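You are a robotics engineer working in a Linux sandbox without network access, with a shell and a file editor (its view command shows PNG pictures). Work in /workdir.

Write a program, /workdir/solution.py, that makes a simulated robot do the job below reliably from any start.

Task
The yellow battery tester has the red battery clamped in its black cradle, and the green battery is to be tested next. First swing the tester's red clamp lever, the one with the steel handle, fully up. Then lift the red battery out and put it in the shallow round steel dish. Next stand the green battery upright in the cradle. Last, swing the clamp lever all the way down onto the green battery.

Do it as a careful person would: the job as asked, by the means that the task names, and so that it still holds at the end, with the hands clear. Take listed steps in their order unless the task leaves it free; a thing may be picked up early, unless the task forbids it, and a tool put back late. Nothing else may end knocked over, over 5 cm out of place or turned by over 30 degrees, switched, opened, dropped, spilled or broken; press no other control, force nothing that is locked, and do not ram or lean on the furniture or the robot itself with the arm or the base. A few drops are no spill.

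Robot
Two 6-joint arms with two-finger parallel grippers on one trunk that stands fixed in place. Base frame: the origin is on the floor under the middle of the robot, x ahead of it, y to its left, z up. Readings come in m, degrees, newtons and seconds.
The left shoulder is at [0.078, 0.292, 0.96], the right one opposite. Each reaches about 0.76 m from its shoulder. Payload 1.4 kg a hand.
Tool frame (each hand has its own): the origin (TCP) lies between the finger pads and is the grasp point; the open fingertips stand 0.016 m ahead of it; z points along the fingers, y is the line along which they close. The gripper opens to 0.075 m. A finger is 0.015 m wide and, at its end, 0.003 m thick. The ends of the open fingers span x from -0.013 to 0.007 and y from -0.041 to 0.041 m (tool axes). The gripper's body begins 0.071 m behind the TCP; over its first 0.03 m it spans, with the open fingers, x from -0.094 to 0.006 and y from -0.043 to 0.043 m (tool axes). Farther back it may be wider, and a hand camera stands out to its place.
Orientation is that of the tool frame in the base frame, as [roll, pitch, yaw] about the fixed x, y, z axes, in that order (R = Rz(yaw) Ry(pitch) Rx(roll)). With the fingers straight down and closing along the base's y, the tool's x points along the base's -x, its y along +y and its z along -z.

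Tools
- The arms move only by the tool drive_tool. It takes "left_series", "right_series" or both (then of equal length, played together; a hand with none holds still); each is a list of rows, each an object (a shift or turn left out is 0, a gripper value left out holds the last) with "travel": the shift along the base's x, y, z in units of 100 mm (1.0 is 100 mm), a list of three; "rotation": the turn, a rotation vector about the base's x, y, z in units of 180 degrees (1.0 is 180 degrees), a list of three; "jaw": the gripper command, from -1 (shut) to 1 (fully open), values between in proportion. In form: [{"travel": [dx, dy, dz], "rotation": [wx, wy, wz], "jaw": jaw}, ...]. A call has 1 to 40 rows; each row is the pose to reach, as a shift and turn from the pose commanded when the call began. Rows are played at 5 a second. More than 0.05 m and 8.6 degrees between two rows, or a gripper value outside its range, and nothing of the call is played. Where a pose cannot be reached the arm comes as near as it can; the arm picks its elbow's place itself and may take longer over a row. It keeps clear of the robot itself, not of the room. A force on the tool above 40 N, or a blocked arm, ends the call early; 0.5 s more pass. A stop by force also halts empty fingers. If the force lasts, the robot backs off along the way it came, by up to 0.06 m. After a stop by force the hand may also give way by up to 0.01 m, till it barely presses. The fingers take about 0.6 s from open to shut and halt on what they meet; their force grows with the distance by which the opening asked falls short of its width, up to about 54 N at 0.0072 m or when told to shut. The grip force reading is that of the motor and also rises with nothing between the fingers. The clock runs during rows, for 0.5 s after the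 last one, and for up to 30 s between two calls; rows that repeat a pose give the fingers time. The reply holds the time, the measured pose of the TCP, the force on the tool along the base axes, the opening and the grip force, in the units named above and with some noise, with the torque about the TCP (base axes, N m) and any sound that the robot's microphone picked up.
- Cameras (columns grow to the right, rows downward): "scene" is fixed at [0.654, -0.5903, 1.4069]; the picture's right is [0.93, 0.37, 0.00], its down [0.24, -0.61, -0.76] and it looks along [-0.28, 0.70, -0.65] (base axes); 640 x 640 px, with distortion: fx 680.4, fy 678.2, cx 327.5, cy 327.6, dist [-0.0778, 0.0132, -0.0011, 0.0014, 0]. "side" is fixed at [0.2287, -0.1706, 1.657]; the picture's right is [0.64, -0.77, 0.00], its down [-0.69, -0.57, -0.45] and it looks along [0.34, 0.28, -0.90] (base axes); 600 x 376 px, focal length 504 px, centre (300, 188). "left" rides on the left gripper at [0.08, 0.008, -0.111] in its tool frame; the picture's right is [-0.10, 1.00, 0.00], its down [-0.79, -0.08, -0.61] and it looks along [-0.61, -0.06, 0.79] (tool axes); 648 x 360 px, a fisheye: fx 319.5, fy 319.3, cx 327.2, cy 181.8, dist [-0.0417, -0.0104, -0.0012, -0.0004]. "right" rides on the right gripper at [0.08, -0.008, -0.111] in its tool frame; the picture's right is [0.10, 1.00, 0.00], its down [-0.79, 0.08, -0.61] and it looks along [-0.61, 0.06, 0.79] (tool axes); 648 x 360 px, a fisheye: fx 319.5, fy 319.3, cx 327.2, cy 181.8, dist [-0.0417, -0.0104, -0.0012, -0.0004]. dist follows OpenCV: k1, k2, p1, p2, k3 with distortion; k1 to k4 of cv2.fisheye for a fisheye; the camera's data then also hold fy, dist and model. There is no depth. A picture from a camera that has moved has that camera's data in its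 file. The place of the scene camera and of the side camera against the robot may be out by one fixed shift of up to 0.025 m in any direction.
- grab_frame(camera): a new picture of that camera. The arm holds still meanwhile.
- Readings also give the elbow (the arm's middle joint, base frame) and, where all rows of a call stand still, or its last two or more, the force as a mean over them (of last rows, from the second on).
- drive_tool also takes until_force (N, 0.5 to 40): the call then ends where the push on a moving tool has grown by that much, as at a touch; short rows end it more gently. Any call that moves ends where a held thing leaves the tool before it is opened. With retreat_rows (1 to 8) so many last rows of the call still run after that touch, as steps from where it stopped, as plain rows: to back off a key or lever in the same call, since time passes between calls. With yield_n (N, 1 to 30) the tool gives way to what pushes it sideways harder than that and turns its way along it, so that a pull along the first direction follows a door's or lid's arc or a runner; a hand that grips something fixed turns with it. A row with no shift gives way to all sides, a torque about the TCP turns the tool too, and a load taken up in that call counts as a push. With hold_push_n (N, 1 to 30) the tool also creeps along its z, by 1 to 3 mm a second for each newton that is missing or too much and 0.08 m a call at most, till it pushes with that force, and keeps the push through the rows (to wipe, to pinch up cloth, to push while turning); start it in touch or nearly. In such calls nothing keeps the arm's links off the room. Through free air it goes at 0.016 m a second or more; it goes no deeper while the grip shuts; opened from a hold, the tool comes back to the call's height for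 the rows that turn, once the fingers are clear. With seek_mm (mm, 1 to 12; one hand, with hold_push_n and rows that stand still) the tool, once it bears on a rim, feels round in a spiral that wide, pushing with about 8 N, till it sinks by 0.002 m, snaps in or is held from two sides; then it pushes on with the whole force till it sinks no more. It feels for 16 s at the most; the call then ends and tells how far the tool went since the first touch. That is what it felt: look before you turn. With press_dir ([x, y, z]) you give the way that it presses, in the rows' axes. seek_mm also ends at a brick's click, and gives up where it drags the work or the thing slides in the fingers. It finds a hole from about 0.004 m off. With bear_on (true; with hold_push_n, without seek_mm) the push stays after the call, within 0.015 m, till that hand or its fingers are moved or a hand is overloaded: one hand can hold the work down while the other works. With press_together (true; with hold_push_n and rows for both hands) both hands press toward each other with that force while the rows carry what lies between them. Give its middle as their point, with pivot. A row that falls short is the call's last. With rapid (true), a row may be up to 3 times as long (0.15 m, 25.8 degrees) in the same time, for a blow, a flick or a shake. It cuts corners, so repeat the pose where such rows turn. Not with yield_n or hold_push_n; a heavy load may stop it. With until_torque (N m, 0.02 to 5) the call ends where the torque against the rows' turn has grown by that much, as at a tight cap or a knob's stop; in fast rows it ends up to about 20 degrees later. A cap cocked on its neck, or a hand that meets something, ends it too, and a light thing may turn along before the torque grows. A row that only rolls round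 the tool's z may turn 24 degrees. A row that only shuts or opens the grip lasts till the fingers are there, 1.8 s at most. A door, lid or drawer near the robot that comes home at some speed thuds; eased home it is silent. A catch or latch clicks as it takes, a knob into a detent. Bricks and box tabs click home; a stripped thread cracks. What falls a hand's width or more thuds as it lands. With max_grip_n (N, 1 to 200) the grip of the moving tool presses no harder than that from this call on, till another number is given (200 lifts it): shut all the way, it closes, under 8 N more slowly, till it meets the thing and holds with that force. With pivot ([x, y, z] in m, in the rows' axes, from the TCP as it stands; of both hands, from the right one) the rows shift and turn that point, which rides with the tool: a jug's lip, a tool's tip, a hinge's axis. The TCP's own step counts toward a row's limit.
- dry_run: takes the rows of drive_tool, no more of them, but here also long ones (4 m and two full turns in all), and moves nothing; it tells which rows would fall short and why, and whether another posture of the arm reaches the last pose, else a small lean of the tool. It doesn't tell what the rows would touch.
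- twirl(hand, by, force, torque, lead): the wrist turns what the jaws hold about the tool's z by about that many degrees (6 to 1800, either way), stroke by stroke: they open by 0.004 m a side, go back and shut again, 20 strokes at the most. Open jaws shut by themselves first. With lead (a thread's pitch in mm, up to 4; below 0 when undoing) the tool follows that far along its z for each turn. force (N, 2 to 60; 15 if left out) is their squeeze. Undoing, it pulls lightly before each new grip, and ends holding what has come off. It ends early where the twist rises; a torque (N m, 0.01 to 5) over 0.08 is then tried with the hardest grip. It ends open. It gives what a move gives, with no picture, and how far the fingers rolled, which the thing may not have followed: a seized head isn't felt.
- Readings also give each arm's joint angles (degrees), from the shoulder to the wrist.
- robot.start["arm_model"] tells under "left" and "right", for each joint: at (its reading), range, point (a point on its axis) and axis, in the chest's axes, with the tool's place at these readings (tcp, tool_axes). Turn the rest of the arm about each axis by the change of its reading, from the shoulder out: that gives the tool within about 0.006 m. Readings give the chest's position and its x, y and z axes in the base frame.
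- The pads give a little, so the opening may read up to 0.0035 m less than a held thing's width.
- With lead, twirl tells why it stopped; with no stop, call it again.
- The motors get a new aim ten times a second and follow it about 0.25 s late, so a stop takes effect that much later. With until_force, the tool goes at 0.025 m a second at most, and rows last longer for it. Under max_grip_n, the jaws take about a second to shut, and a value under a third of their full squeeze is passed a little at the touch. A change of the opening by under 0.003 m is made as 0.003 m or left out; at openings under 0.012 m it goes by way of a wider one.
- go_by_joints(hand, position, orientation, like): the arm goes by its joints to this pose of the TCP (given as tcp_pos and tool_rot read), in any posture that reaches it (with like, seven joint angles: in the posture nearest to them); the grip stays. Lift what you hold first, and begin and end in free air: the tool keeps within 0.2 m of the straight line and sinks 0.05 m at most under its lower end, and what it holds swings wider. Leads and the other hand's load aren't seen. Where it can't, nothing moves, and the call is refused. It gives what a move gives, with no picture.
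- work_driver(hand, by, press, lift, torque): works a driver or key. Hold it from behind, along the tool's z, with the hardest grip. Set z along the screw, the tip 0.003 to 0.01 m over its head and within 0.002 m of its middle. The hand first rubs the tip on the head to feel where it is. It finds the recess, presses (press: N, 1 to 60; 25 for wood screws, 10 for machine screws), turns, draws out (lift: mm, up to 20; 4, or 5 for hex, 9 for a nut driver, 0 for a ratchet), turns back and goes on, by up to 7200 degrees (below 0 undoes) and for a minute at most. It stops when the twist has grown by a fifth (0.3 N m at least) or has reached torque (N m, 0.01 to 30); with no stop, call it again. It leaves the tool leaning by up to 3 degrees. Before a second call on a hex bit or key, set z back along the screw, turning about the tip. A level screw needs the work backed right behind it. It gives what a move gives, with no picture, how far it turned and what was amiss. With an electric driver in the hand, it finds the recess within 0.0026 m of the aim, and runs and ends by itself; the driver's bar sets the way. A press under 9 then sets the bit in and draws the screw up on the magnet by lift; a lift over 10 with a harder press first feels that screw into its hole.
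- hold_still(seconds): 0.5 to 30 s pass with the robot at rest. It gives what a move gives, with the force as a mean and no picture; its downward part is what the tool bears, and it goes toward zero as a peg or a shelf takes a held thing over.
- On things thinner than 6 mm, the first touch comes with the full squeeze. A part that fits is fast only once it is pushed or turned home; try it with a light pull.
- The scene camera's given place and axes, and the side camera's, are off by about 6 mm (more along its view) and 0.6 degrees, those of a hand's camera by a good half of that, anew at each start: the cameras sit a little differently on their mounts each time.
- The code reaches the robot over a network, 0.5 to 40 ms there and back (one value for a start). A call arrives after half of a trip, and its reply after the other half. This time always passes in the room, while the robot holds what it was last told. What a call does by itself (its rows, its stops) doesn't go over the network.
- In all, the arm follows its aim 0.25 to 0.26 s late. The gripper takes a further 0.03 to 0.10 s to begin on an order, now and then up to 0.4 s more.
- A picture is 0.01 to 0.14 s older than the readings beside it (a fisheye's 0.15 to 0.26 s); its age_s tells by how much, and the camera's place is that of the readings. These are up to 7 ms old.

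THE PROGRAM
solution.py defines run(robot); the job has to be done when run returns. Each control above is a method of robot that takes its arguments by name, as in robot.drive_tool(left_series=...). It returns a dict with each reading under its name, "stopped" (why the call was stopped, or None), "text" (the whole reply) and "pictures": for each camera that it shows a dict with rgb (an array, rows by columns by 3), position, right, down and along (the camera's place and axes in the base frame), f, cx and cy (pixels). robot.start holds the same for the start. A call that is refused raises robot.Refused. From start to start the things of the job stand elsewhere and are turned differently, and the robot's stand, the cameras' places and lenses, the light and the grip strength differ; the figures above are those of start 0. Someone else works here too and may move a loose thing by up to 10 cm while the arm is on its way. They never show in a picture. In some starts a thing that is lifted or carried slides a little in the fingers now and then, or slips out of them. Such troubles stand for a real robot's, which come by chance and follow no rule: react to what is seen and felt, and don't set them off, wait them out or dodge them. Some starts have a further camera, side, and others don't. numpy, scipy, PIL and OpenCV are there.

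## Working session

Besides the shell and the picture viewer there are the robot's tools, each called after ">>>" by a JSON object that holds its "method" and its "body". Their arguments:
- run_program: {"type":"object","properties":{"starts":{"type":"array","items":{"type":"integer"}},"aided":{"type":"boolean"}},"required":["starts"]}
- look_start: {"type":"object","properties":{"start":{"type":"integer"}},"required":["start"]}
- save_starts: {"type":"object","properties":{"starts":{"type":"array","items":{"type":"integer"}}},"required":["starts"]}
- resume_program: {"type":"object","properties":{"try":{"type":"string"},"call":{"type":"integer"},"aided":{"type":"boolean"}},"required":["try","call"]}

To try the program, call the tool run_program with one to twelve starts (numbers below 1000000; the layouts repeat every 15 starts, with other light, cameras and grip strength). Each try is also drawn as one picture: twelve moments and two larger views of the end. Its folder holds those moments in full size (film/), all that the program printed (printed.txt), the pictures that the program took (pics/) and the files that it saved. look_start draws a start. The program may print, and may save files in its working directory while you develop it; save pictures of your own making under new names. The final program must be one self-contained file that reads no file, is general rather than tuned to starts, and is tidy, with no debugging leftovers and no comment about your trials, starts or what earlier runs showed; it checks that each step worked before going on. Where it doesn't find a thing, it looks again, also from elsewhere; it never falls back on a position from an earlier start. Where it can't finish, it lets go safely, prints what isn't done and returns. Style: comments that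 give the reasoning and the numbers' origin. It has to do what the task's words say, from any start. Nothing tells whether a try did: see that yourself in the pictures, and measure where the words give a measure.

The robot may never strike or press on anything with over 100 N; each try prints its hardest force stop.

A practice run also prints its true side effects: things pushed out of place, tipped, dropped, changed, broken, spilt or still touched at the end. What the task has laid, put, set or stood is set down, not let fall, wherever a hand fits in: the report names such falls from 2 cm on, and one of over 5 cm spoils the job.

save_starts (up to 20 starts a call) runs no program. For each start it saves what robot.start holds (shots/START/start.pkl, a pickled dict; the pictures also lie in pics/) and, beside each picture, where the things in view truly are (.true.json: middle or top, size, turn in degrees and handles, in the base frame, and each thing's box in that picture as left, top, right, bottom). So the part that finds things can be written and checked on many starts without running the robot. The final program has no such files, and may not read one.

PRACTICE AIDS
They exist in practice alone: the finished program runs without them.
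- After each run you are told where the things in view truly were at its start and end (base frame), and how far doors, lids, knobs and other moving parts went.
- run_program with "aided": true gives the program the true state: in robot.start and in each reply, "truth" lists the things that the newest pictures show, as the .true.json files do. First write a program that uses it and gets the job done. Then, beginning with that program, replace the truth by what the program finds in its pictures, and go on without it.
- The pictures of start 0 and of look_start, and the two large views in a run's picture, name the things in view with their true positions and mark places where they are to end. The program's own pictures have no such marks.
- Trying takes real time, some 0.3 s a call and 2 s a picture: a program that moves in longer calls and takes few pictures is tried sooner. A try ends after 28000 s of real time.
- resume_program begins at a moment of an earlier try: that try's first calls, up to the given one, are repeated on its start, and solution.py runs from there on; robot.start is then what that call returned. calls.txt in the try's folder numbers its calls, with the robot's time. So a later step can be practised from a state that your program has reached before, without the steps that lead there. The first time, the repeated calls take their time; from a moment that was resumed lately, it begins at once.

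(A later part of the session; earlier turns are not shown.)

```bash
cd /workdir; cat parts/30_view.py parts/40_find.py
```

```text
# ---------------------------------------------------------------- pictures


class View:
    """One picture with its lens, its place and a map of each paint's strength."""

    def __init__(self, picture, camera):
        self.camera, self.rgb = camera, np.asarray(picture["rgb"], np.float32)
        axes = np.array([picture["right"], picture["down"], picture["along"]], float).T
        self.T = pose(picture["position"], Rotation.from_matrix(axes).as_matrix())
        self.f = np.array([picture["f"], picture.get("fy", picture["f"])], float)
        self.centre = np.array([picture["cx"], picture["cy"]], float)
        self.fisheye = picture.get("model") == "fisheye"
        self.dist = np.array(picture.get("dist", np.zeros(5)), float)
        self.size = np.array(self.rgb.shape[1::-1])
        self.blockers = []  # (solids, pose) of what is known to stand in the way

        # Most of the room is grey, so the middling colour of the paler pixels is the cast.
        flat = self.rgb[::4, ::4].reshape(-1, 3)
        top = flat.max(1)
        pale = flat[(top > 50) & (top < 245) & (flat.min(1) > 0.6 * top)]
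        if len(pale) > 100:
            self.rgb = self.rgb / np.median(pale / pale.mean(1, keepdims=True), axis=0).astype(np.float32)
        r, g, b = np.moveaxis(cv2.GaussianBlur(self.rgb, (0, 0), 0.6), 2, 0)
        top = np.maximum(np.maximum(r, g), b)
        self.grey = (r + g + b) / 3
        # Differences of channels are linear in a blurred edge's mix, which keeps the edge in place.
        self.paint = {"yellow": np.minimum(r, g) - b, "red": r - np.maximum(g, b),
                      "green": g - np.maximum(r, b), "dark": -self.grey}
        # 1 is the least that counts as paint; glancing light pales it to half that along an edge.
        self.strength = {"yellow": self.paint["yellow"] / (0.33 * top + 5) * (g > 0.68 * r) * (g < 1.1 * r),
                         "red": self.paint["red"] / (0.36 * top + 5),
                         "green": self.paint["green"] / (0.15 * top + 4)}
        self.mask = {paint: strength > 1 for paint, strength in self.strength.items()}

    def pixels(self, points):
        """Pixels of points given in the camera's axes."""
        x, y, z = np.moveaxis(points, -1, 0)
        k = self.dist
        if self.fisheye:
            r = np.hypot(x, y) + 1e-12
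            t = np.minimum(np.arctan2(r, z), 1.5)
            s = t * (1 + t**2 * (k[0] + t**2 * (k[1] + t**2 * (k[2] + t**2 * k[3])))) / r
            u, v = s * x, s * y
        else:
            z = np.maximum(z, 0.5 * np.hypot(x, y) + 1e-9)  # the lens formula folds back far outside
            x, y = x / z, y / z
            r2 = x * x + y * y
            s = 1 + r2 * (k[0] + r2 * (k[1] + r2 * k[4]))
            u = s * x + 2 * k[2] * x * y + k[3] * (r2 + 2 * x * x)
            v = s * y + k[2] * (r2 + 2 * y * y) + 2 * k[3] * x * y
        return np.stack([u, v], -1) * self.f + self.centre

    def rays(self, pixels):
        """Directions of pixels in the camera's axes."""
        K = np.array([[self.f[0], 0, self.centre[0]], [0, self.f[1], self.centre[1]], [0, 0, 1]])
        undistort = cv2.fisheye.undistortPoints if self.fisheye else cv2.undistortPoints
        flat = undistort(np.asarray(pixels, float).reshape(-1, 1, 2), K, self.dist).reshape(-1, 2)
        return unit(np.c_[flat, np.ones(len(flat))])

    def project(self, points):
        return self.pixels(apply(inv(self.T), points))

    def on_level(self, pixel, height):
        """Where a pixel's ray comes down to that height, or None if it doesn't."""
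        ray = self.T[:3, :3] @ self.rays(pixel)[0]
        reach = (height - self.T[2, 3]) / min(ray[2], -1e-9)
        return self.T[:3, 3] + reach * ray if 0.03 < reach < 2.5 else None

    def inside(self, pixels, margin=2):
        ok = ((pixels >= margin) & (pixels <= self.size - 1 - margin)).all(-1)
        if self.fisheye:  # the lens's circle ends at about one focal length from the centre
            ok &= np.linalg.norm((pixels - self.centre) / self.f, axis=-1) < 0.98
        return ok

    def first_hit(self, pieces, pixels):
        """For each pixel the index of the nearest of these (solid, pose) pairs, -1 for none, and its distance."""
        rays = self.rays(pixels) @ self.T[:3, :3].T
        nearest, index = np.full(len(rays), np.inf), np.full(len(rays), -1)
        for i, (solid, T) in enumerate(pieces):
            depth = solid.depth(apply(inv(T), self.T[:3, 3]), rays @ T[:3, :3])
            index[depth < nearest] = i
            nearest = np.minimum(nearest, depth)
        return index, nearest

    def scene(self, solids, T, others=()):
        return [(s, P) for group, P in [(solids, T), *others, *self.blockers] for s in group]

    def outline(self, solid, T, spacing):
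        """Points on a solid's outline: ends of their edge, share along it, pixels, outward normals."""
        corners = apply(inv(self.T) @ T, solid.corners)
        if corners[:, 2].min() < 0.004:
            return None
        a = cv2.convexHull((1000 * corners[:, :2] / corners[:, 2:]).astype(np.float32), returnPoints=False)[:, 0]
        b = np.roll(a, -1)
        ends = np.r_[0, np.cumsum(np.linalg.norm(self.pixels(corners[b]) - self.pixels(corners[a]), axis=1))]
        along = np.arange(spacing / 2, min(ends[-1], 3000), spacing)
        if len(along) < 3:
            return None
        k = np.searchsorted(ends, along) - 1
        share = ((along - ends[k]) / (ends[k + 1] - ends[k]))[:, None]
        a, b = a[k], b[k]
        points = corners[a] + share * (corners[b] - corners[a])
        pixels = self.pixels(points)
        tangent = unit(self.pixels(points + 1e-4 * unit(corners[b] - corners[a])) - pixels)
        return a, b, share, pixels, np.c_[tangent[:, 1], -tangent[:, 0]]

    def edges(self, solids, T, others=(), spacing=3.0):
        """The paint edges that a thing at T would show: points on it, normals, and the paint inside."""
        pieces = self.scene(solids, T, others)
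        paints = np.array([s.paint for s, _ in pieces] + ["room"])
        rows = []
        for i, solid in enumerate(solids):
            line = self.outline(solid, T, spacing) if solid.paint != "unknown" else None
            if line is not None:
                a, b, share, pixels, normals = line
                points = solid.corners[a] + share * (solid.corners[b] - solid.corners[a])
                rows.append(np.c_[np.full(len(a), i), points, pixels, normals][self.inside(pixels, 4)])
        rows = np.vstack(rows) if rows else np.zeros((0, 8))
        if len(rows) == 0:
            return np.zeros((0, 3)), np.zeros((0, 2)), np.array([], str)
        own, points, pixels, normals = rows[:, 0].astype(int), rows[:, 1:4], rows[:, 4:6], rows[:, 6:8]
        probes = np.vstack([pixels + d * normals for d in (-2.5, -0.7, 0.7, 2.5)])
        hits, depths = (values.reshape(4, -1) for values in self.first_hit(pieces, probes))
        behind = depths > np.linalg.norm(apply(T, points) - self.T[:3, 3], axis=1) + 0.015
        deep, inner, outer, far = np.where((paints[hits] == "unknown") & behind, "room", paints[hits])
        inner_shows, outer_shows = np.isin(inner, PAINTS), np.isin(outer, PAINTS)
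        keep = (hits[1] == own) & (inner != outer) & (deep == inner) & (far == outer) & (outer != "unknown")
        keep &= inner_shows | (outer_shows & (hits[2] < len(solids)))  # other things may have moved
        normals = np.where(inner_shows[:, None], normals, -normals)
        return points[keep], normals[keep], np.where(inner_shows, inner, outer)[keep]

    def find_edges(self, pixels, normals, paints, reach):
        """Offsets along the normals at which each paint ends, and which of them were found."""
        steps = np.arange(-reach - 3, reach + 3.01, 0.5)
        where = pixels[:, None] + steps[None, :, None] * normals[:, None]
        offsets, found = np.zeros(len(pixels)), np.zeros(len(pixels), bool)
        for paint in set(paints):
            k = np.flatnonzero(paints == paint)
            at = [where[k, :, 1], where[k, :, 0]]
            fall = -gaussian_filter1d(map_coordinates(self.paint[paint], at, order=1, mode="nearest"),
                                      1.4, axis=1, order=1)
            peaks = (fall[:, 6:-6] >= np.maximum(fall[:, 5:-7], fall[:, 7:-5])) & (fall[:, 6:-6] > 1.2)
            worth = peaks * fall[:, 6:-6] * np.exp(-0.5 * (steps[6:-6] / reach) ** 2)
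            if paint in self.mask:  # the paint must show just inside, and should be gone just outside
                shown = np.clip(2 * map_coordinates(self.strength[paint], at, order=1, mode="nearest") - 0.9, 0, 1)
                worth *= np.maximum(shown[:, 3:-9], shown[:, 1:-11]) * (1.25 - shown[:, 11:-1])
            j, n = worth.argmax(1) + 6, np.arange(len(k))
            before, peak, after = fall[n, j - 1], fall[n, j], fall[n, j + 1]
            bend = np.minimum(before - 2 * peak + after, -1e-6)
            offsets[k] = steps[j] + 0.5 * np.clip(0.5 * (before - after) / bend, -1, 1)
            found[k] = worth.max(1) > 0
        return offsets, found

    def fit(self, solids, guess, slack, others=(), reaches=(14, 10, 7, 5, 3, 3, 2, 2), start=None, spacing=3.0):
        """Pose near `guess` at which a thing's paint edges lie on those of the picture.

        slack: how far the guess may be out, along (m) and about (degrees) the thing's own axes.
        Returns the pose, the share of its edges that are matched, and their number.
        """
        slack = np.r_[slack[:3], np.radians(slack[3:])]
        T = guess if start is None else start
        share = count = 0
        for reach in reaches:
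            points, normals, paints = self.edges(solids, T, others, spacing)
            if len(points) < 8:
                return T, 0.0, 0
            pixels = self.project(apply(T, points))
            offsets, found = self.find_edges(pixels, normals, paints, reach)
            nudges = [pose(d[:3], spin(d[3:])) for d in 1e-5 * np.eye(6)]
            J = np.stack([((self.project(apply(T @ N, points)) - pixels) * normals).sum(1) / 1e-5
                          for N in nudges], 1)
            astray = inv(guess) @ T
            astray = np.r_[astray[:3, 3], spin_of(astray[:3, :3])]
            step, scale = np.zeros(6), max(0.7, reach / 4)
            for _ in range(6):
                # Neighbouring points err together, so each counts as if it were 2 px uncertain.
                weight = found / (1 + ((offsets - J @ step) / scale) ** 2) / max(2.0, scale) ** 2
                step = np.linalg.solve(J.T @ (J * weight[:, None]) + np.diag(slack ** -2),
                                       J.T @ (weight * offsets) - astray / slack ** 2)
            T = T @ pose(step[:3], spin(step[3:]))
            count = int((found & (np.abs(offsets - J @ step) < 1.3)).sum())
            share = count / len(points)
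        return T, share, count

    def draw(self, solids, T, others):
        """The paint that the camera would see about a thing: its box in the picture, paints, and which are its own."""
        lines = [line[3] for line in (self.outline(s, T, 4.0) for s in solids) if line is not None]
        if not lines:
            return None
        low = np.clip(np.vstack(lines).min(0) - 6, 0, self.size).astype(int)
        high = np.clip(np.vstack(lines).max(0) + 7, 0, self.size).astype(int)
        if (high - low).min() < 8:
            return None
        stride = max(1, int(np.sqrt(np.prod(high - low) / 1500)))
        u, v = np.meshgrid(np.arange(low[0], high[0], stride), np.arange(low[1], high[1], stride))
        pieces = self.scene(solids, T, others)
        hits = self.first_hit(pieces, np.c_[u.ravel(), v.ravel()] + (stride - 1) / 2)[0].reshape(u.shape)
        hits = hits.repeat(stride, 0).repeat(stride, 1)[:high[1] - low[1], :high[0] - low[0]]
        paints = np.array([s.paint for s, _ in pieces] + ["room"])[hits]
        return np.s_[low[1]:high[1], low[0]:high[0]], paints, (hits >= 0) & (hits < len(solids))

    def agreement(self, solids, T, others=()):
        """From 0 to 1: how well the patches of paint of a thing at T cover those in the picture."""
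        drawing = self.draw(solids, T, others)
        if drawing is None:
            return 0.0
        box, paints, own = drawing
        both = either = 0
        for paint in {s.paint for s in solids} & set(self.mask):
            mine, seen = own & (paints == paint), self.mask[paint][box]
            both += (mine & seen).sum()
            either += (mine | (seen & (paints != paint) & (paints != "unknown"))).sum()
        return both / (either + 10)

    def slide(self, solids, T, reach, others=()):
        """Moves a thing across the picture, by up to `reach` pixels, to where its paint is seen."""
        drawing = self.draw(solids, T, others)
        if drawing is None or drawing[2].sum() < 20:
            return T
        (rows, columns), paints, own = drawing
        score = np.zeros((2 * reach + 1,) * 2, np.float32)
        for paint in {s.paint for s in solids} & set(self.mask):
            stencil = np.select([own & (paints == paint), (paints == paint) | (paints == "unknown")], [1, 0], -0.7)
            seen = np.pad(self.mask[paint], reach)[rows.start:rows.stop + 2 * reach,
                                                   columns.start:columns.stop + 2 * reach]
            score += cv2.matchTemplate(seen.astype(np.float32), stencil.astype(np.float32), cv2.TM_CCORR)
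        away = np.hypot(*np.mgrid[-reach:reach + 1, -reach:reach + 1]) / reach
        dv, du = np.unravel_index((score * (1 - 0.15 * away) - away).argmax(), score.shape)
        middle = np.argwhere(own).mean(0)[::-1] + (columns.start, rows.start)
        before, after = self.rays([middle, middle + (du - reach, dv - reach)]) @ self.T[:3, :3].T
        return shifted(T, (after - before) * np.linalg.norm(T[:3, 3] - self.T[:3, 3]))

    def locate(self, solids, guess, slack, others=(), reach=40, spacing=3.0):
        """Like fit, for a guess that may be `reach` pixels out; the best of several beginnings."""
        tries = [self.fit(solids, guess, slack, others, (6, 4, 3, 2, 2), spacing=spacing)]
        if tries[0][1] < 0.9:
            near = self.slide(solids, guess, reach, others)
            sight = near[:3, 3] - self.T[:3, 3]
            for farther in (0, 0.08, -0.08):
                tries.append(self.fit(solids, guess, slack, others, start=shifted(near, farther * sight),
                                      spacing=spacing))
                if tries[-1][1] > 0.85:
                    break
        return max(tries, key=lambda t: t[1] * t[2])

    def cover(self, others):
        """A mask of the pixels that these things and the blockers take up."""
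        mask = np.zeros(self.grey.shape, np.uint8)
        for solid, T in self.scene([], None, others):
            line = self.outline(solid, T, 3.0)
            if line is not None:
                cv2.fillPoly(mask, [line[3].round().astype(np.int32)], 1)
        return cv2.dilate(mask, np.ones((5, 5), np.uint8))


# ---------------------------------------------------------------- finding things

WORK_AREA = np.array([[0.18, -0.6], [0.86, 0.6]])  # the part of the bench that the arms reach
DISH_AREA = np.array([[0.18, -0.55], [0.72, 0.55]])  # and where they can set a battery down


def in_work_area(point):
    return point is not None and (WORK_AREA[0] < point[:2]).all() and (point[:2] < WORK_AREA[1]).all()


def blobs(view, paint, height, smallest, largest):
    """Patches of a paint with about the right area (m^2), as points at that height over the bench."""
    mask = cv2.morphologyEx(view.mask[paint].astype(np.uint8), cv2.MORPH_CLOSE, np.ones((3, 3), np.uint8))
    _, _, stats, centres = cv2.connectedComponentsWithStats(mask)
    for pixels, centre in zip(stats[1:, cv2.CC_STAT_AREA], centres[1:]):
        point = view.on_level(centre, BENCH + height) if pixels > 40 and view.inside(centre) else None
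        if in_work_area(point):
            if smallest < pixels * (np.linalg.norm(point - view.T[:3, 3]) / view.f[0]) ** 2 < largest:
                yield centre, point


def upright(T):
    """The same place and heading, standing on the bench."""
    return pose((T[0, 3], T[1, 3], BENCH), turn("z", bearing(T[:3, 0])))


def tester_parts(tester, angle, cell=None):
    """What stands on the tester, as (solids, pose) pairs."""
    parts = [(LEVER, lever_pose(tester, angle))]
    if cell:
        parts.append((CELL[cell], seat(tester)))
    return parts


def seat(tester):
    """The pose of a battery that stands in the cradle."""
    return tester @ pose((0, 0, CRADLE_FLOOR + CELL_LENGTH / 2))


def find_tester(view, angle, cell, slack):
    """The tester at any place and heading in one view: (pose, matched edge points), or None."""
    best = None
    for _, point in blobs(view, "yellow", 0.02, 0.002, 0.03):
        guesses = []
        for yaw in range(-180, 180, 15):
            T = pose(rotation=turn("z", yaw))
            T = upright(shifted(T, point - apply(T, TESTER_MIDDLE)))
            T = view.slide(TESTER, T, 30, tester_parts(T, angle, cell))
            guesses.append((view.agreement(TESTER, T, tester_parts(T, angle, cell)), T))
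        for _, T in sorted(guesses, key=lambda guess: -guess[0])[:3]:
            for reaches in ((12, 9, 7, 5), (5, 3, 2, 2)):  # what stands on it moves along between rounds
                T, share, count = view.fit(TESTER, upright(T), slack, tester_parts(T, angle, cell), reaches, T)
            if share > 0.7 and count > 50 and (best is None or count * share > best[0]):
                best = (count * share, T, count)
    return best and best[1:]


def find_lever(view, tester, others):
    """The lever's angle and its merit, or None: its red plate is fitted with only the hinge free."""
    slack = [0.0006] * 3 + [0.3, 30, 0.3]
    likely = sorted(range(0, 110, 6), key=lambda a: -view.agreement(LEVER, lever_pose(tester, a), others))[:3]
    fits = [view.fit(LEVER, lever_pose(tester, a), slack, others, (6, 4, 3, 2, 2), spacing=1.5) for a in likely]
    T, share, count = max(fits, key=lambda fit: fit[1] * fit[2])
    along = tester[:3, :3].T @ T[:3, 0]
    return (np.degrees(np.arctan2(-along[2], along[0])), share) if share > 0.6 and count > 12 else None


def cell_pose(middle, axis):
    side = unit(np.cross(axis, (1, 0, 0) if abs(axis[2]) > 0.7 else UP))
    return pose(middle, np.c_[np.cross(side, axis), side, axis])


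def fit_cell(view, paint, guess, others, shift=0.012, lean=3.0, reach=40):
    """A battery near a guess: (pose, merit up to about 1), or None.

    From a slant a standing battery has the outline of a fallen one, so a nub on top adds to its merit.
    """
    T, share, count = view.locate(CELL[paint], guess, [shift] * 3 + [lean, lean, 1], others, reach, spacing=2.0)
    merit = share * view.agreement(CELL[paint], T, others)
    if share > 0.55 and count > 18 and merit > 0.48:  # a fallen one's lower edge is lost in its shadow
        return T, merit + (0.03 + 0.12 * plus_end(view, paint, T, others) if T[2, 2] > 0.9 else 0)
    return None


def find_cells(view, paint, others):
    """Every battery of that paint in one view, standing or lying: a list of (pose, merit)."""
    found = []
    for pixel, _ in blobs(view, paint, 0.025, 0.0002, 0.005):
        guesses = []
        for height, axis in [(CELL_LENGTH / 2, UP)] + [(CELL_RADIUS, turn("z", a)[:, 0]) for a in range(0, 180, 20)]:
            middle = view.on_level(pixel, BENCH + height)
            if middle is not None:
                T = view.slide(CELL[paint], cell_pose(middle, axis), 25, others)
                guesses.append((view.agreement(CELL[paint], T, others), T))
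        best = sorted(guesses[1:], key=lambda guess: -guess[0])[:2]
        fits = [fit_cell(view, paint, T, others, lean=3.0 if T[2, 2] > 0.7 else 8.0, reach=15)
                for agreement, T in guesses[:1] + best if agreement > 0.4]
        if any(fits):
            found.append(max(filter(None, fits), key=lambda fit: fit[1]))
    return found


def plus_end(view, paint, cell, others):
    """+1 if a battery's z points to its plus end, -1 if to the other, 0 if this view doesn't tell.

    The plus end's steel nub takes up a third of the middle 18 mm; the minus end is painted all over.
    """
    facing = cell[:3, 2] @ unit(view.T[:3, 3] - cell[:3, 3])
    end = int(np.sign(facing))
    x, y = np.mgrid[-0.012:0.0121:0.001, -0.012:0.0121:0.001].reshape(2, -1)
    points = np.c_[x, y, np.full(len(x), end * CELL_LENGTH / 2)][np.hypot(x, y) < 0.0125]
    pixels, middle = view.project(apply(cell, points)), np.hypot(*points[:, :2].T) < 0.009
    if abs(facing) < 0.45 or not view.inside(pixels).all():
        return 0
    if view.first_hit(view.scene(CELL[paint], cell, others), pixels[middle])[0].any():
        return 0
    strength = map_coordinates(view.strength[paint], pixels.T[::-1], order=1)
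    usual = np.median(strength[~middle])
    bare = np.mean(strength[middle] < 0.55 * usual)
    return 0 if usual < 0.8 else end if 0.12 < bare < 0.6 else -end if bare < 0.03 else 0


def ring_scores(view, xs, ys, radius, height, hidden):
    """For each place on a level grid, how much of a circle about it lies on edges that run its way."""
    grid = np.stack([*np.meshgrid(xs, ys), np.full((len(ys), len(xs)), height)], -1)
    pixels = view.project(grid).astype(np.float32)
    grey = np.log(cv2.GaussianBlur(view.grey, (0, 0), 0.7) + 25)
    du, dv = (cv2.remap(cv2.Sobel(grey, cv2.CV_32F, *d) / 8, pixels, None, cv2.INTER_LINEAR) for d in ((1, 0), (0, 1)))
    by_y, by_x = np.gradient(pixels, axis=(0, 1))
    slope = (du * by_x[..., 0] + dv * by_x[..., 1]) + 1j * (du * by_y[..., 0] + dv * by_y[..., 1])
    shown = view.inside(pixels) & (cv2.remap(hidden, pixels, None, cv2.INTER_NEAREST) == 0)
    # With doubled angles, bright and dark edges count alike and the bench's straight slots cancel out.
    edge = shown * np.minimum(np.hypot(du, dv) / 0.025, 1) * np.exp(2j * np.angle(slope))
    cell = xs[1] - xs[0]
    n = int(radius / cell) + 4
    y, x = np.mgrid[-n:n + 1, -n:n + 1] * cell
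    ring = np.exp(-0.5 * ((np.hypot(x, y) - radius) / 0.0013) ** 2)
    ring /= ring.sum()

    def around(values, kernel):
        return cv2.filter2D(values.astype(np.float32), -1, kernel.astype(np.float32), borderType=cv2.BORDER_CONSTANT)

    twice = 2 * np.arctan2(y, x)
    total = around(edge.real, ring * np.cos(twice)) + around(edge.imag, ring * np.sin(twice))
    return total / np.maximum(around(shown, ring), 0.7)


def find_dish(view, others, area):
    """The middle of the dish's underside and its score: the best match of its rim and its floor's edge."""
    step, margin = 0.0015, 45  # the margin, in steps, leaves room for the rim
    xs, ys = (np.arange(low - margin * step, high + margin * step, step) for low, high in area.T)
    hidden = view.cover(others)
    score = (0.6 * ring_scores(view, xs, ys, DISH_RIM, BENCH + DISH_HEIGHT, hidden)
             + 0.4 * ring_scores(view, xs, ys, DISH_BASE, BENCH + DISH_FLOOR, hidden))[margin:-margin, margin:-margin]
    j, i = np.unravel_index(score.argmax(), score.shape)
    return np.array([xs[margin + i], ys[margin + j], BENCH]), float(score[j, i])
```

```bash
cd /workdir; cat parts/50_hand.py parts/60_bench.py
```

```text
# ---------------------------------------------------------------- the arms

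WIDEST = 0.075  # the jaws' full opening
JOINTS = [0, 1, 3, 4, 5, 6]  # the third of the seven readings is no joint
# From the joints' lag behind their command: N m per radian under load, and the lag that friction leaves.
STIFFNESS = np.array([80.0, 80.0, 80.0, 10.0, 10.0, 10.0])
FRICTION_LAG = np.radians([0.22, 0.65, 0.55, 0.42, 0.4, 0.35])
MOST_LEAD = 0.075  # at 0.09 to 0.1 m behind its command a hand counts as blocked
# The robot keeps a hand's camera off its own body: x and z up to which its beam counts, and a shoulder's radius.
BEAM, SHOULDER = (0.16, 0.88), 0.08


class Trouble(Exception):
    """A step didn't work; the text says what was seen."""


class Arm:
    """The joints of one arm, from the robot's own model."""

    def __init__(self, model, chest):
        self.at = np.radians(model["at"])[JOINTS]
        self.low, self.high = np.radians(model["range"])[JOINTS].T
        self.points = apply(chest, model["point"])[JOINTS]
        self.axes = unit(np.array(model["axis"])[JOINTS] @ chest[:3, :3].T)
        self.tool = chest @ pose(model["tcp"], Rotation.from_matrix(np.transpose(model["tool_axes"])).as_matrix())

    def forward(self, angles):
        """Tool poses, Jacobians and the joints' places for rows of joint angles."""
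        T = np.tile(np.eye(4), (len(angles), 1, 1))
        points, axes = [], []
        for k in range(6):
            points.append(T[:, :3, :3] @ self.points[k] + T[:, :3, 3])
            axes.append(T[:, :3, :3] @ self.axes[k])
            joint = np.tile(np.eye(4), (len(angles), 1, 1))
            joint[:, :3, :3] = spin(np.outer(angles[:, k] - self.at[k], self.axes[k]))
            joint[:, :3, 3] = self.points[k] - joint[:, :3, :3] @ self.points[k]
            T = T @ joint
        T = T @ self.tool
        points, axes = np.stack(points, 2), np.stack(axes, 2)
        return T, np.concatenate([np.cross(axes, T[:, :3, 3:] - points, axis=1), axes], 1), points

    def inverse(self, poses):
        """Joint angles for these poses, and the degrees that each has to spare (below 0: out of reach)."""
        poses = np.asarray(poses)
        angles = np.tile(np.radians([0.0, 45, 60, 50, 90, 0]), (len(poses), 1))  # elbow up, wrist straight
        heading = np.arctan2(*(poses[:, :2, 3] - self.points[0, :2]).T[::-1])
        angles[:, 0] = heading * self.axes[0, 2]
        weight = np.array([1, 1, 1, 0.2, 0.2, 0.2])
        for _ in range(40):
            T, J, _ = self.forward(angles)
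            error = weight * np.c_[poses[:, :3, 3] - T[:, :3, 3],
                                   spin_of(poses[:, :3, :3] @ T[:, :3, :3].transpose(0, 2, 1))]
            if np.abs(error).max() < 1e-5:
                break
            Jt = (J * weight[:, None]).transpose(0, 2, 1)
            step = np.linalg.solve(Jt @ Jt.transpose(0, 2, 1) + 2e-5 * np.eye(6), Jt @ error[..., None])[..., 0]
            step *= np.minimum(1, 0.35 / (np.abs(step).max(1, keepdims=True) + 1e-12))
            angles = np.clip(angles + step, self.low - 0.1, self.high + 0.1)
        spare = np.degrees(np.minimum(angles - self.low, self.high - angles)).min(1)
        return angles, np.where(np.abs(error).max(1) < 5e-4, spare, -10.0)


def between(start, waypoints, step):
    """Poses on straight lines through the waypoints, at most `step` and 5 degrees apart."""
    poses = []
    for end in waypoints:
        shift, rotation = gap(start, end)
        n = int(np.ceil(max(1, np.linalg.norm(shift) / step, np.degrees(np.linalg.norm(rotation)) / 5)))
        poses += [part_way(start, end, i / n) for i in range(1, n + 1)]
        start = end
    return poses


class Hand:
    """One arm with its gripper and camera.

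    The readings are some millimetres and degrees out. `offset` and `twist`, measured with the hand's
    camera, turn them into the pose that the tool really has among the things on the bench.
    """

    def __init__(self, robot, side):
        self.robot, self.side, self.reply = robot, side, robot.start
        self.arm = Arm(robot.start["arm_model"][side],
                       pose(robot.start["chest position"], np.transpose(robot.start["chest axes"])))
        self.offset, self.twist, self.located = np.zeros(3), np.eye(3), False
        self.mount, self.mount_known = inv(self.reading) @ View(robot.start["pictures"][side], side).T, False
        self.friction = np.array([-FRICTION_LAG, FRICTION_LAG])  # each joint's lag going down and going up
        self.command = self.angles  # where the joints were last told to be
        self.strain = np.zeros(6)  # how far of that is a lead that makes the hand bear on something
        self.other = None
        self.gripping = False
        self.carrying = None  # the paint of the battery in the jaws
        self.cell = np.eye(4)  # and its pose in the tool's frame

    def mirrored(self, x, y, z, tilt, yaw):
        sign = 1 if self.side == "left" else -1
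        return pose((x, sign * y, z), aim(tilt, sign * yaw))

    def value(self, name):
        return np.array(self.reply[f"{self.side}_{name}"], float)

    @property
    def reading(self):
        return pose(self.value("tcp_pos"), turn("xyz", self.value("tool_rot")))

    @property
    def pose(self):
        return shifted(self.reading @ pose(rotation=self.twist), self.offset)

    @property
    def position(self):
        return self.pose[:3, 3]

    @property
    def angles(self):
        return self.arm.inverse([self.reading])[0][0]

    @property
    def opening(self):
        return float(self.value("opening"))

    def correct(self, true_pose):
        read = self.reading
        self.offset, self.twist = true_pose[:3, 3] - read[:3, 3], read[:3, :3].T @ true_pose[:3, :3]
        self.located = True

    def solve(self, poses):
        return self.arm.inverse([shifted(T, -self.offset) @ pose(rotation=self.twist.T) for T in poses])

    def spare(self, poses):
        """For planning: the joints' degrees to spare, or less near full stretch or near the robot's body.

        An elbow bent by 27 degrees has only 3 mm of reach left, and friction rules the arm there.
        """
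        angles, spare = self.solve(poses)
        camera = np.array([apply(T, HAND_BODY[-1].corners) for T in poses]) - self.offset
        room = np.minimum((camera[..., ::2] - BEAM).max(2),
                          np.linalg.norm(camera - self.arm.points[1], axis=2) - SHOULDER).min(1)
        return np.min([spare, (np.degrees(angles[:, 2]) - 27) / 2, room / 0.002], axis=0)

    def silhouette(self, T):
        """What the arm and the hand hide from a camera when the tool is at T; the links are 0.1 m thick."""
        joints = self.arm.forward(self.solve([T])[0])[2][0].T
        ball = 0.05 * unit(np.array([step for step in product((-1, 0, 1), repeat=3) if any(step)]))
        links = [Solid("unknown", np.vstack([a + ball, b + ball])) for a, b in zip(joints[1:4], joints[2:5])]
        return [(links, np.eye(4)), (gripper(self.opening) + HAND_BODY, T)]

    def sweep(self, start, end, lift=0.0):
        """Poses from one to the other with the joints turning evenly, which keeps them within their limits.

        lift: degrees by which the shoulder raises the whole arm meanwhile, which costs no reach.
        """
        first, last = self.solve([start, end])[0]
        up = np.radians([0, -lift, 0, 0, 0, 0])
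        legs = [np.linspace(a, b, int(np.abs(b - a).max() / np.radians(8)) + 2)[1:]
                for a, b in ((first, first + up), (first + up, last + up), (last + up, last)) if (a != b).any()]
        poses = self.arm.forward(np.vstack([first, *legs]))[0][1:-1]
        return [shifted(T @ pose(rotation=self.twist), self.offset) for T in poses] + [end]

    def calibrate(self, view):
        """Finds the camera's true place on the hand from the outline of the open fingers."""
        view.T, view.blockers = self.pose @ self.mount, []
        fingers = gripper(self.opening, "dark")
        slack = [0.004] * 3 + [0.3] * 3  # the stated error of the mount
        fits = [view.fit(fingers, self.pose, slack, reaches=(reach, 12, 8, 6, 4, 3, 2, 2)) for reach in (12, 24)]
        T, share, _ = max(fits, key=lambda fit: fit[1])
        if share > 0.75:
            self.mount, self.mount_known = inv(T) @ view.T, True

    def see(self, picture=None):
        """A view through this hand's camera; the picture lags, so the hand must have come to rest."""
        view = View(picture or self.robot.grab_frame(camera=self.side)["pictures"][self.side], self.side)
        if not self.mount_known and self.opening > 0.06:
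            self.calibrate(view)
        view.T, view.blockers = self.pose @ self.mount, [(gripper(max(self.opening, 0.001)), self.pose)]
        return view

    def send(self, steps, opening=None):
        """Plays (shift, rotation vector) rows, each counted from the present command."""
        jaw = {} if opening is None else {"jaw": float(np.clip(2 * opening / WIDEST - 1, -1, 1))}
        rows = [{"travel": (10 * d).tolist(), "rotation": (w / np.pi).tolist(), **jaw} for d, w in steps]
        self.reply = self.other.reply = self.robot.drive_tool(**{f"{self.side}_series": rows})
        short = "out of reach" in self.reply["text"]
        for hand in (self, self.other):
            if self.reply["stopped"] or short and hand is self:  # the command is then back where the arm is
                hand.command, hand.strain = hand.angles, np.zeros(6)
        if self.carrying and self.opening < 1.4 * CELL_RADIUS:
            paint, self.carrying = self.carrying, None
            raise Trouble(f"the {paint} battery left the fingers")
        if self.reply["stopped"] or short:
            raise Trouble(f"the {self.side} arm didn't finish a move ({self.reply['stopped'] or 'out of reach'})")

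    def grip(self, down_to=0.0):
        """Shuts the jaws, but no further than that opening; returns the width of what they hold."""
        self.gripping = True
        self.send([(np.zeros(3), np.zeros(3))] * 3, down_to)
        return self.opening

    def release(self):
        """Takes the strain off, and opens the jaws by 13 mm a side."""
        self.strain = self.strain + self.sag([self.angles])[0]
        self.gripping, self.carrying = False, None
        self.relax()
        self.send([(np.zeros(3), np.zeros(3))] * 3, self.opening + 0.026)

    def sag(self, angles):
        """How far the weight of what is carried pulls each joint back, for rows of joint angles."""
        return self.arm.forward(np.array(angles))[1][:, 2] * (CELL_WEIGHT if self.carrying else 0) / STIFFNESS

    def move(self, *waypoints, step=0.015, touching=False, push=None, torque=(0, 0, 0), opening=None):
        """Moves through the waypoints, each joint's command leading by its friction and its sag.

        touching: what the hand falls short is remembered as strain, to be taken back by a later push.
        push, torque: what the tool is to exert at the end; the soft joints' commands have to lead for that.
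        """
        poses = between(self.pose, waypoints, step)
        angles, spare = self.solve([self.pose] + poses)
        if spare[1:].min() < min(spare[0], 0) - 1.5:
            raise Trouble(f"the {self.side} arm can't reach there")
        strain = self.strain
        if push is not None:
            J = self.arm.forward(angles[-1:])[1][0]
            strain = J.T @ np.r_[push, torque] / STIFFNESS
            strain *= min(1, MOST_LEAD / (np.linalg.norm(J[:3] @ strain) + 1e-9))
        sag = self.sag(angles)
        commands, lag = [self.command], self.command - self.strain - sag[0] - angles[0]
        for i in range(1, len(angles)):
            # A joint that hardly has to move isn't pushed through its friction, or it would hunt.
            heed = np.clip((angles[i] - angles[i - 1]) / np.radians(0.06), -1, 1)
            lag = lag + np.abs(heed) * (np.where(heed > 0, self.friction[1], self.friction[0]) - lag)
            commands.append(angles[i] + lag + sag[i] + self.strain + (strain - self.strain) * i / len(poses))
        # At 3 degrees a joint and row the arm doesn't swing, and a row stays under the limit of 0.05 m.
        rows = [row for a, b in zip(commands, commands[1:])
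                for row in np.linspace(a, b, int(np.abs(b - a).max() / np.radians(3)) + 2)[1:]]
        for i in range(0, len(rows), 38):
            base, *part = self.arm.forward(np.array([self.command] + rows[i:i + 38]))[0]
            self.command = rows[i:i + 38][-1]
            self.send([gap(base, row) for row in part + part[-1:] * 2], opening)  # two rows to come to rest
        behind = self.command - strain - sag[-1] - self.angles
        self.strain = strain + touching * (behind - np.clip(behind, *self.friction))
        if not touching and push is None:  # friction differs by start and by load, so it is learnt on the way
            limits = np.array([[-3.0, -0.1], [0.1, 3.0]])[..., None] * FRICTION_LAG
            for known, (low, high) in zip(self.friction, limits):
                known += 0.6 * (np.abs(lag - known) < 0.1 * FRICTION_LAG) * (np.clip(behind, low, high) - known)

    def go(self, *waypoints, within=0.002, **options):
        """Moves in free air, and takes out what is left of the error at the end."""
        self.move(*waypoints, **options)
        for _ in range(4):
            shift, rotation = gap(self.pose, waypoints[-1])
            if np.linalg.norm(shift) < within and np.linalg.norm(rotation) < np.radians(2):
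                break
            self.move(waypoints[-1], step=0.006)

    def relax(self):
        """Takes the command back to where the hand is, so that it doesn't jump when it lets go."""
        if self.strain.any():
            try:
                self.move(self.pose, push=np.zeros(3))
            finally:
                self.strain = np.zeros(6)


# ---------------------------------------------------------------- what is known about the bench


# Free bench to set a battery down on meanwhile: where the hands work the lever from.
BEFORE_TESTER = [(x, y, 0.0) for x in (-0.09, -0.15) for y in (0.03, 0.11, -0.05)]


class Bench:
    """Where the things are, in a frame that the first sight of the tester fixes."""

    def __init__(self, hands):
        self.hands = hands
        self.tester = None
        self.home = None  # where the tester stood before the hands touched it
        self.angle = 0.0  # of the lever
        self.cells = {"red": None, "green": None}
        self.dish = None
        self.spots = []  # BEFORE_TESTER in the bench's frame

    def holder(self, paint):
        return next((hand for hand in self.hands if hand.carrying == paint), None)

    def cell(self, paint):
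        holder = self.holder(paint)
        return holder.pose @ holder.cell if holder else self.cells[paint]

    def loose(self, paint):
        return self.cells[paint] is not None and not self.holder(paint)

    def seated(self, paint):
        """Whether that battery stands in the cradle; on its rim it would be 12 mm higher."""
        if not self.loose(paint):
            return False
        T, home = self.cells[paint], seat(self.tester)
        return apart(T[:3, 3], home[:3, 3]) < 0.01 and abs(T[2, 3] - home[2, 3]) < 0.007 and lean(T) < 10

    def in_dish(self, paint):
        return (self.loose(paint) and self.dish is not None
                and apart(self.cells[paint][:3, 3], self.dish) < DISH_BASE - 0.005)

    def grounded(self, view, T):
        """A battery seen from afar, moved along the line of sight to the first thing that it can rest on."""
        sight = T[:3, 3] - view.T[:3, 3]
        height = BENCH + CELL_LENGTH / 2 * abs(T[2, 2]) + CELL_RADIUS * np.hypot(*T[:2, 2])
        for floor in (CRADLE_RIM, TESTER_TOP, DISH_FLOOR, 0):
            rest = shifted(T, sight * np.clip((height + floor - T[2, 3]) / min(sight[2], -1e-6), -0.07, 0.07))
            under = apply(inv(self.tester), rest[:3, 3]) * (1, 1, 0)
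            if {CRADLE_RIM: np.abs(under).max() < 0.024,
                TESTER_TOP: TESTER[0].distance(np.array([under + 0.01 * UP]))[0] < 0,
                DISH_FLOOR: self.dish is not None and apart(rest[:3, 3], self.dish) < DISH_BASE}.get(floor, True):
                return rest

    def move_tester(self, T):
        if self.tester is None:  # till it is looked for, the red battery is taken to be where the task says
            self.tester, self.cells["red"], self.spots = T, seat(T), apply(T, BEFORE_TESTER)
        for paint in self.cells:
            if self.seated(paint):
                self.cells[paint] = T @ inv(self.tester) @ self.cells[paint]
        self.tester = T

    def things(self, *but):
        """The painted things, other than those named, as (solids, pose) pairs."""
        if self.tester is None:
            return []
        things = {"tester": (TESTER, self.tester), "lever": (LEVER, lever_pose(self.tester, self.angle))}
        things.update({paint: (CELL[paint], self.cell(paint)) for paint in self.cells})
        return [thing for name, thing in things.items() if name not in but and thing[1] is not None]

    def among_tools(self, poses):
        """Whether a hand's body gets low behind the tester, where other tools stand that aren't modelled."""
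        corners = np.vstack([apply(T, solid.corners) for T in poses for solid in HAND_BODY])
        limit = self.home[0, 3] + 0.06 if self.home is not None else -np.inf
        return ((corners[:, 0] > limit) & (corners[:, 2] < BENCH + 0.1)).any()

    def obstacles(self, hand, *but):
        """Points all over the other hand and the known things that aren't in this one."""
        things = self.things(*but, hand.carrying) + [(hand_solids(hand.other.opening), hand.other.pose)]
        points = [apply(T, solid.cloud) for solids, T in things for solid in solids]
        if self.dish is not None:
            points.append(DISH_WALL + self.dish)
        return np.vstack(points)


def clearance(solids, poses, obstacles, floor=BENCH):
    """The least room between solids at these poses and the obstacles or the bench."""
    least = np.inf
    for T in poses:
        points = apply(inv(T), obstacles)
        points = points[np.linalg.norm(points, axis=1) < 0.26]
        for solid in solids:
            least = min(least, apply(T, solid.corners)[:, 2].min() - floor, solid.distance(points).min(initial=np.inf))
    return least


def hand_solids(opening):
    return gripper(opening)[1:] + HAND_BODY


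def stands(cell):
    return lean(cell) < 15


def grip_pose(cell, tilt, yaw):
    """The tool's pose for taking a battery; for a fallen one, `yaw` counts from the bearing of its plus end.

    A standing one is held 13 mm above its middle: it hangs steady, and the fingertips clear the cradle.
    A fallen one is held 4 mm above its axis, so that the fingertips clear the bench.
    """
    if stands(cell):
        return pose(cell[:3, 3] + 0.013 * UP, aim(tilt, yaw))
    toward_plus = 0.008 * cell[:3, 2] * (yaw % 180 == 0)
    return pose(cell[:3, 3] + 0.004 * UP + toward_plus, aim(tilt, bearing(cell[:3, 2]) + yaw))


def width_in(held):
    """A battery's width between the jaws, which may hold it by its sides or by its ends."""
    return CELL_LENGTH + NUB_HEIGHT if abs(held[1, 2]) > 0.7 else 2 * CELL_RADIUS


def opening_for(cell, T):
    """The jaws' opening on the way to a battery; narrower for a fallen one, which may lie close to something."""
    return min(width_in(inv(T) @ cell) + (0.032 if stands(cell) else 0.016), WIDEST)


def rest_pose(held, place, yaw, standing):
    """The tool's pose, heading `yaw`, at which a battery that it holds so stands or lies on `place`."""
    axis = held[:3, 2]
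    tilt = np.degrees(np.arctan2(-axis[0], -axis[2]))
    R = aim(tilt if standing else 20 if abs(axis[1]) > 0.7 else tilt % 180 - 90, yaw)
    axis = R @ axis
    R = spin(np.cross(axis, UP if standing else unit(axis * (1, 1, 0)))) @ R
    return with_point(R, held[:3, 3], place + UP * (CELL_LENGTH / 2 if standing else CELL_RADIUS))
```

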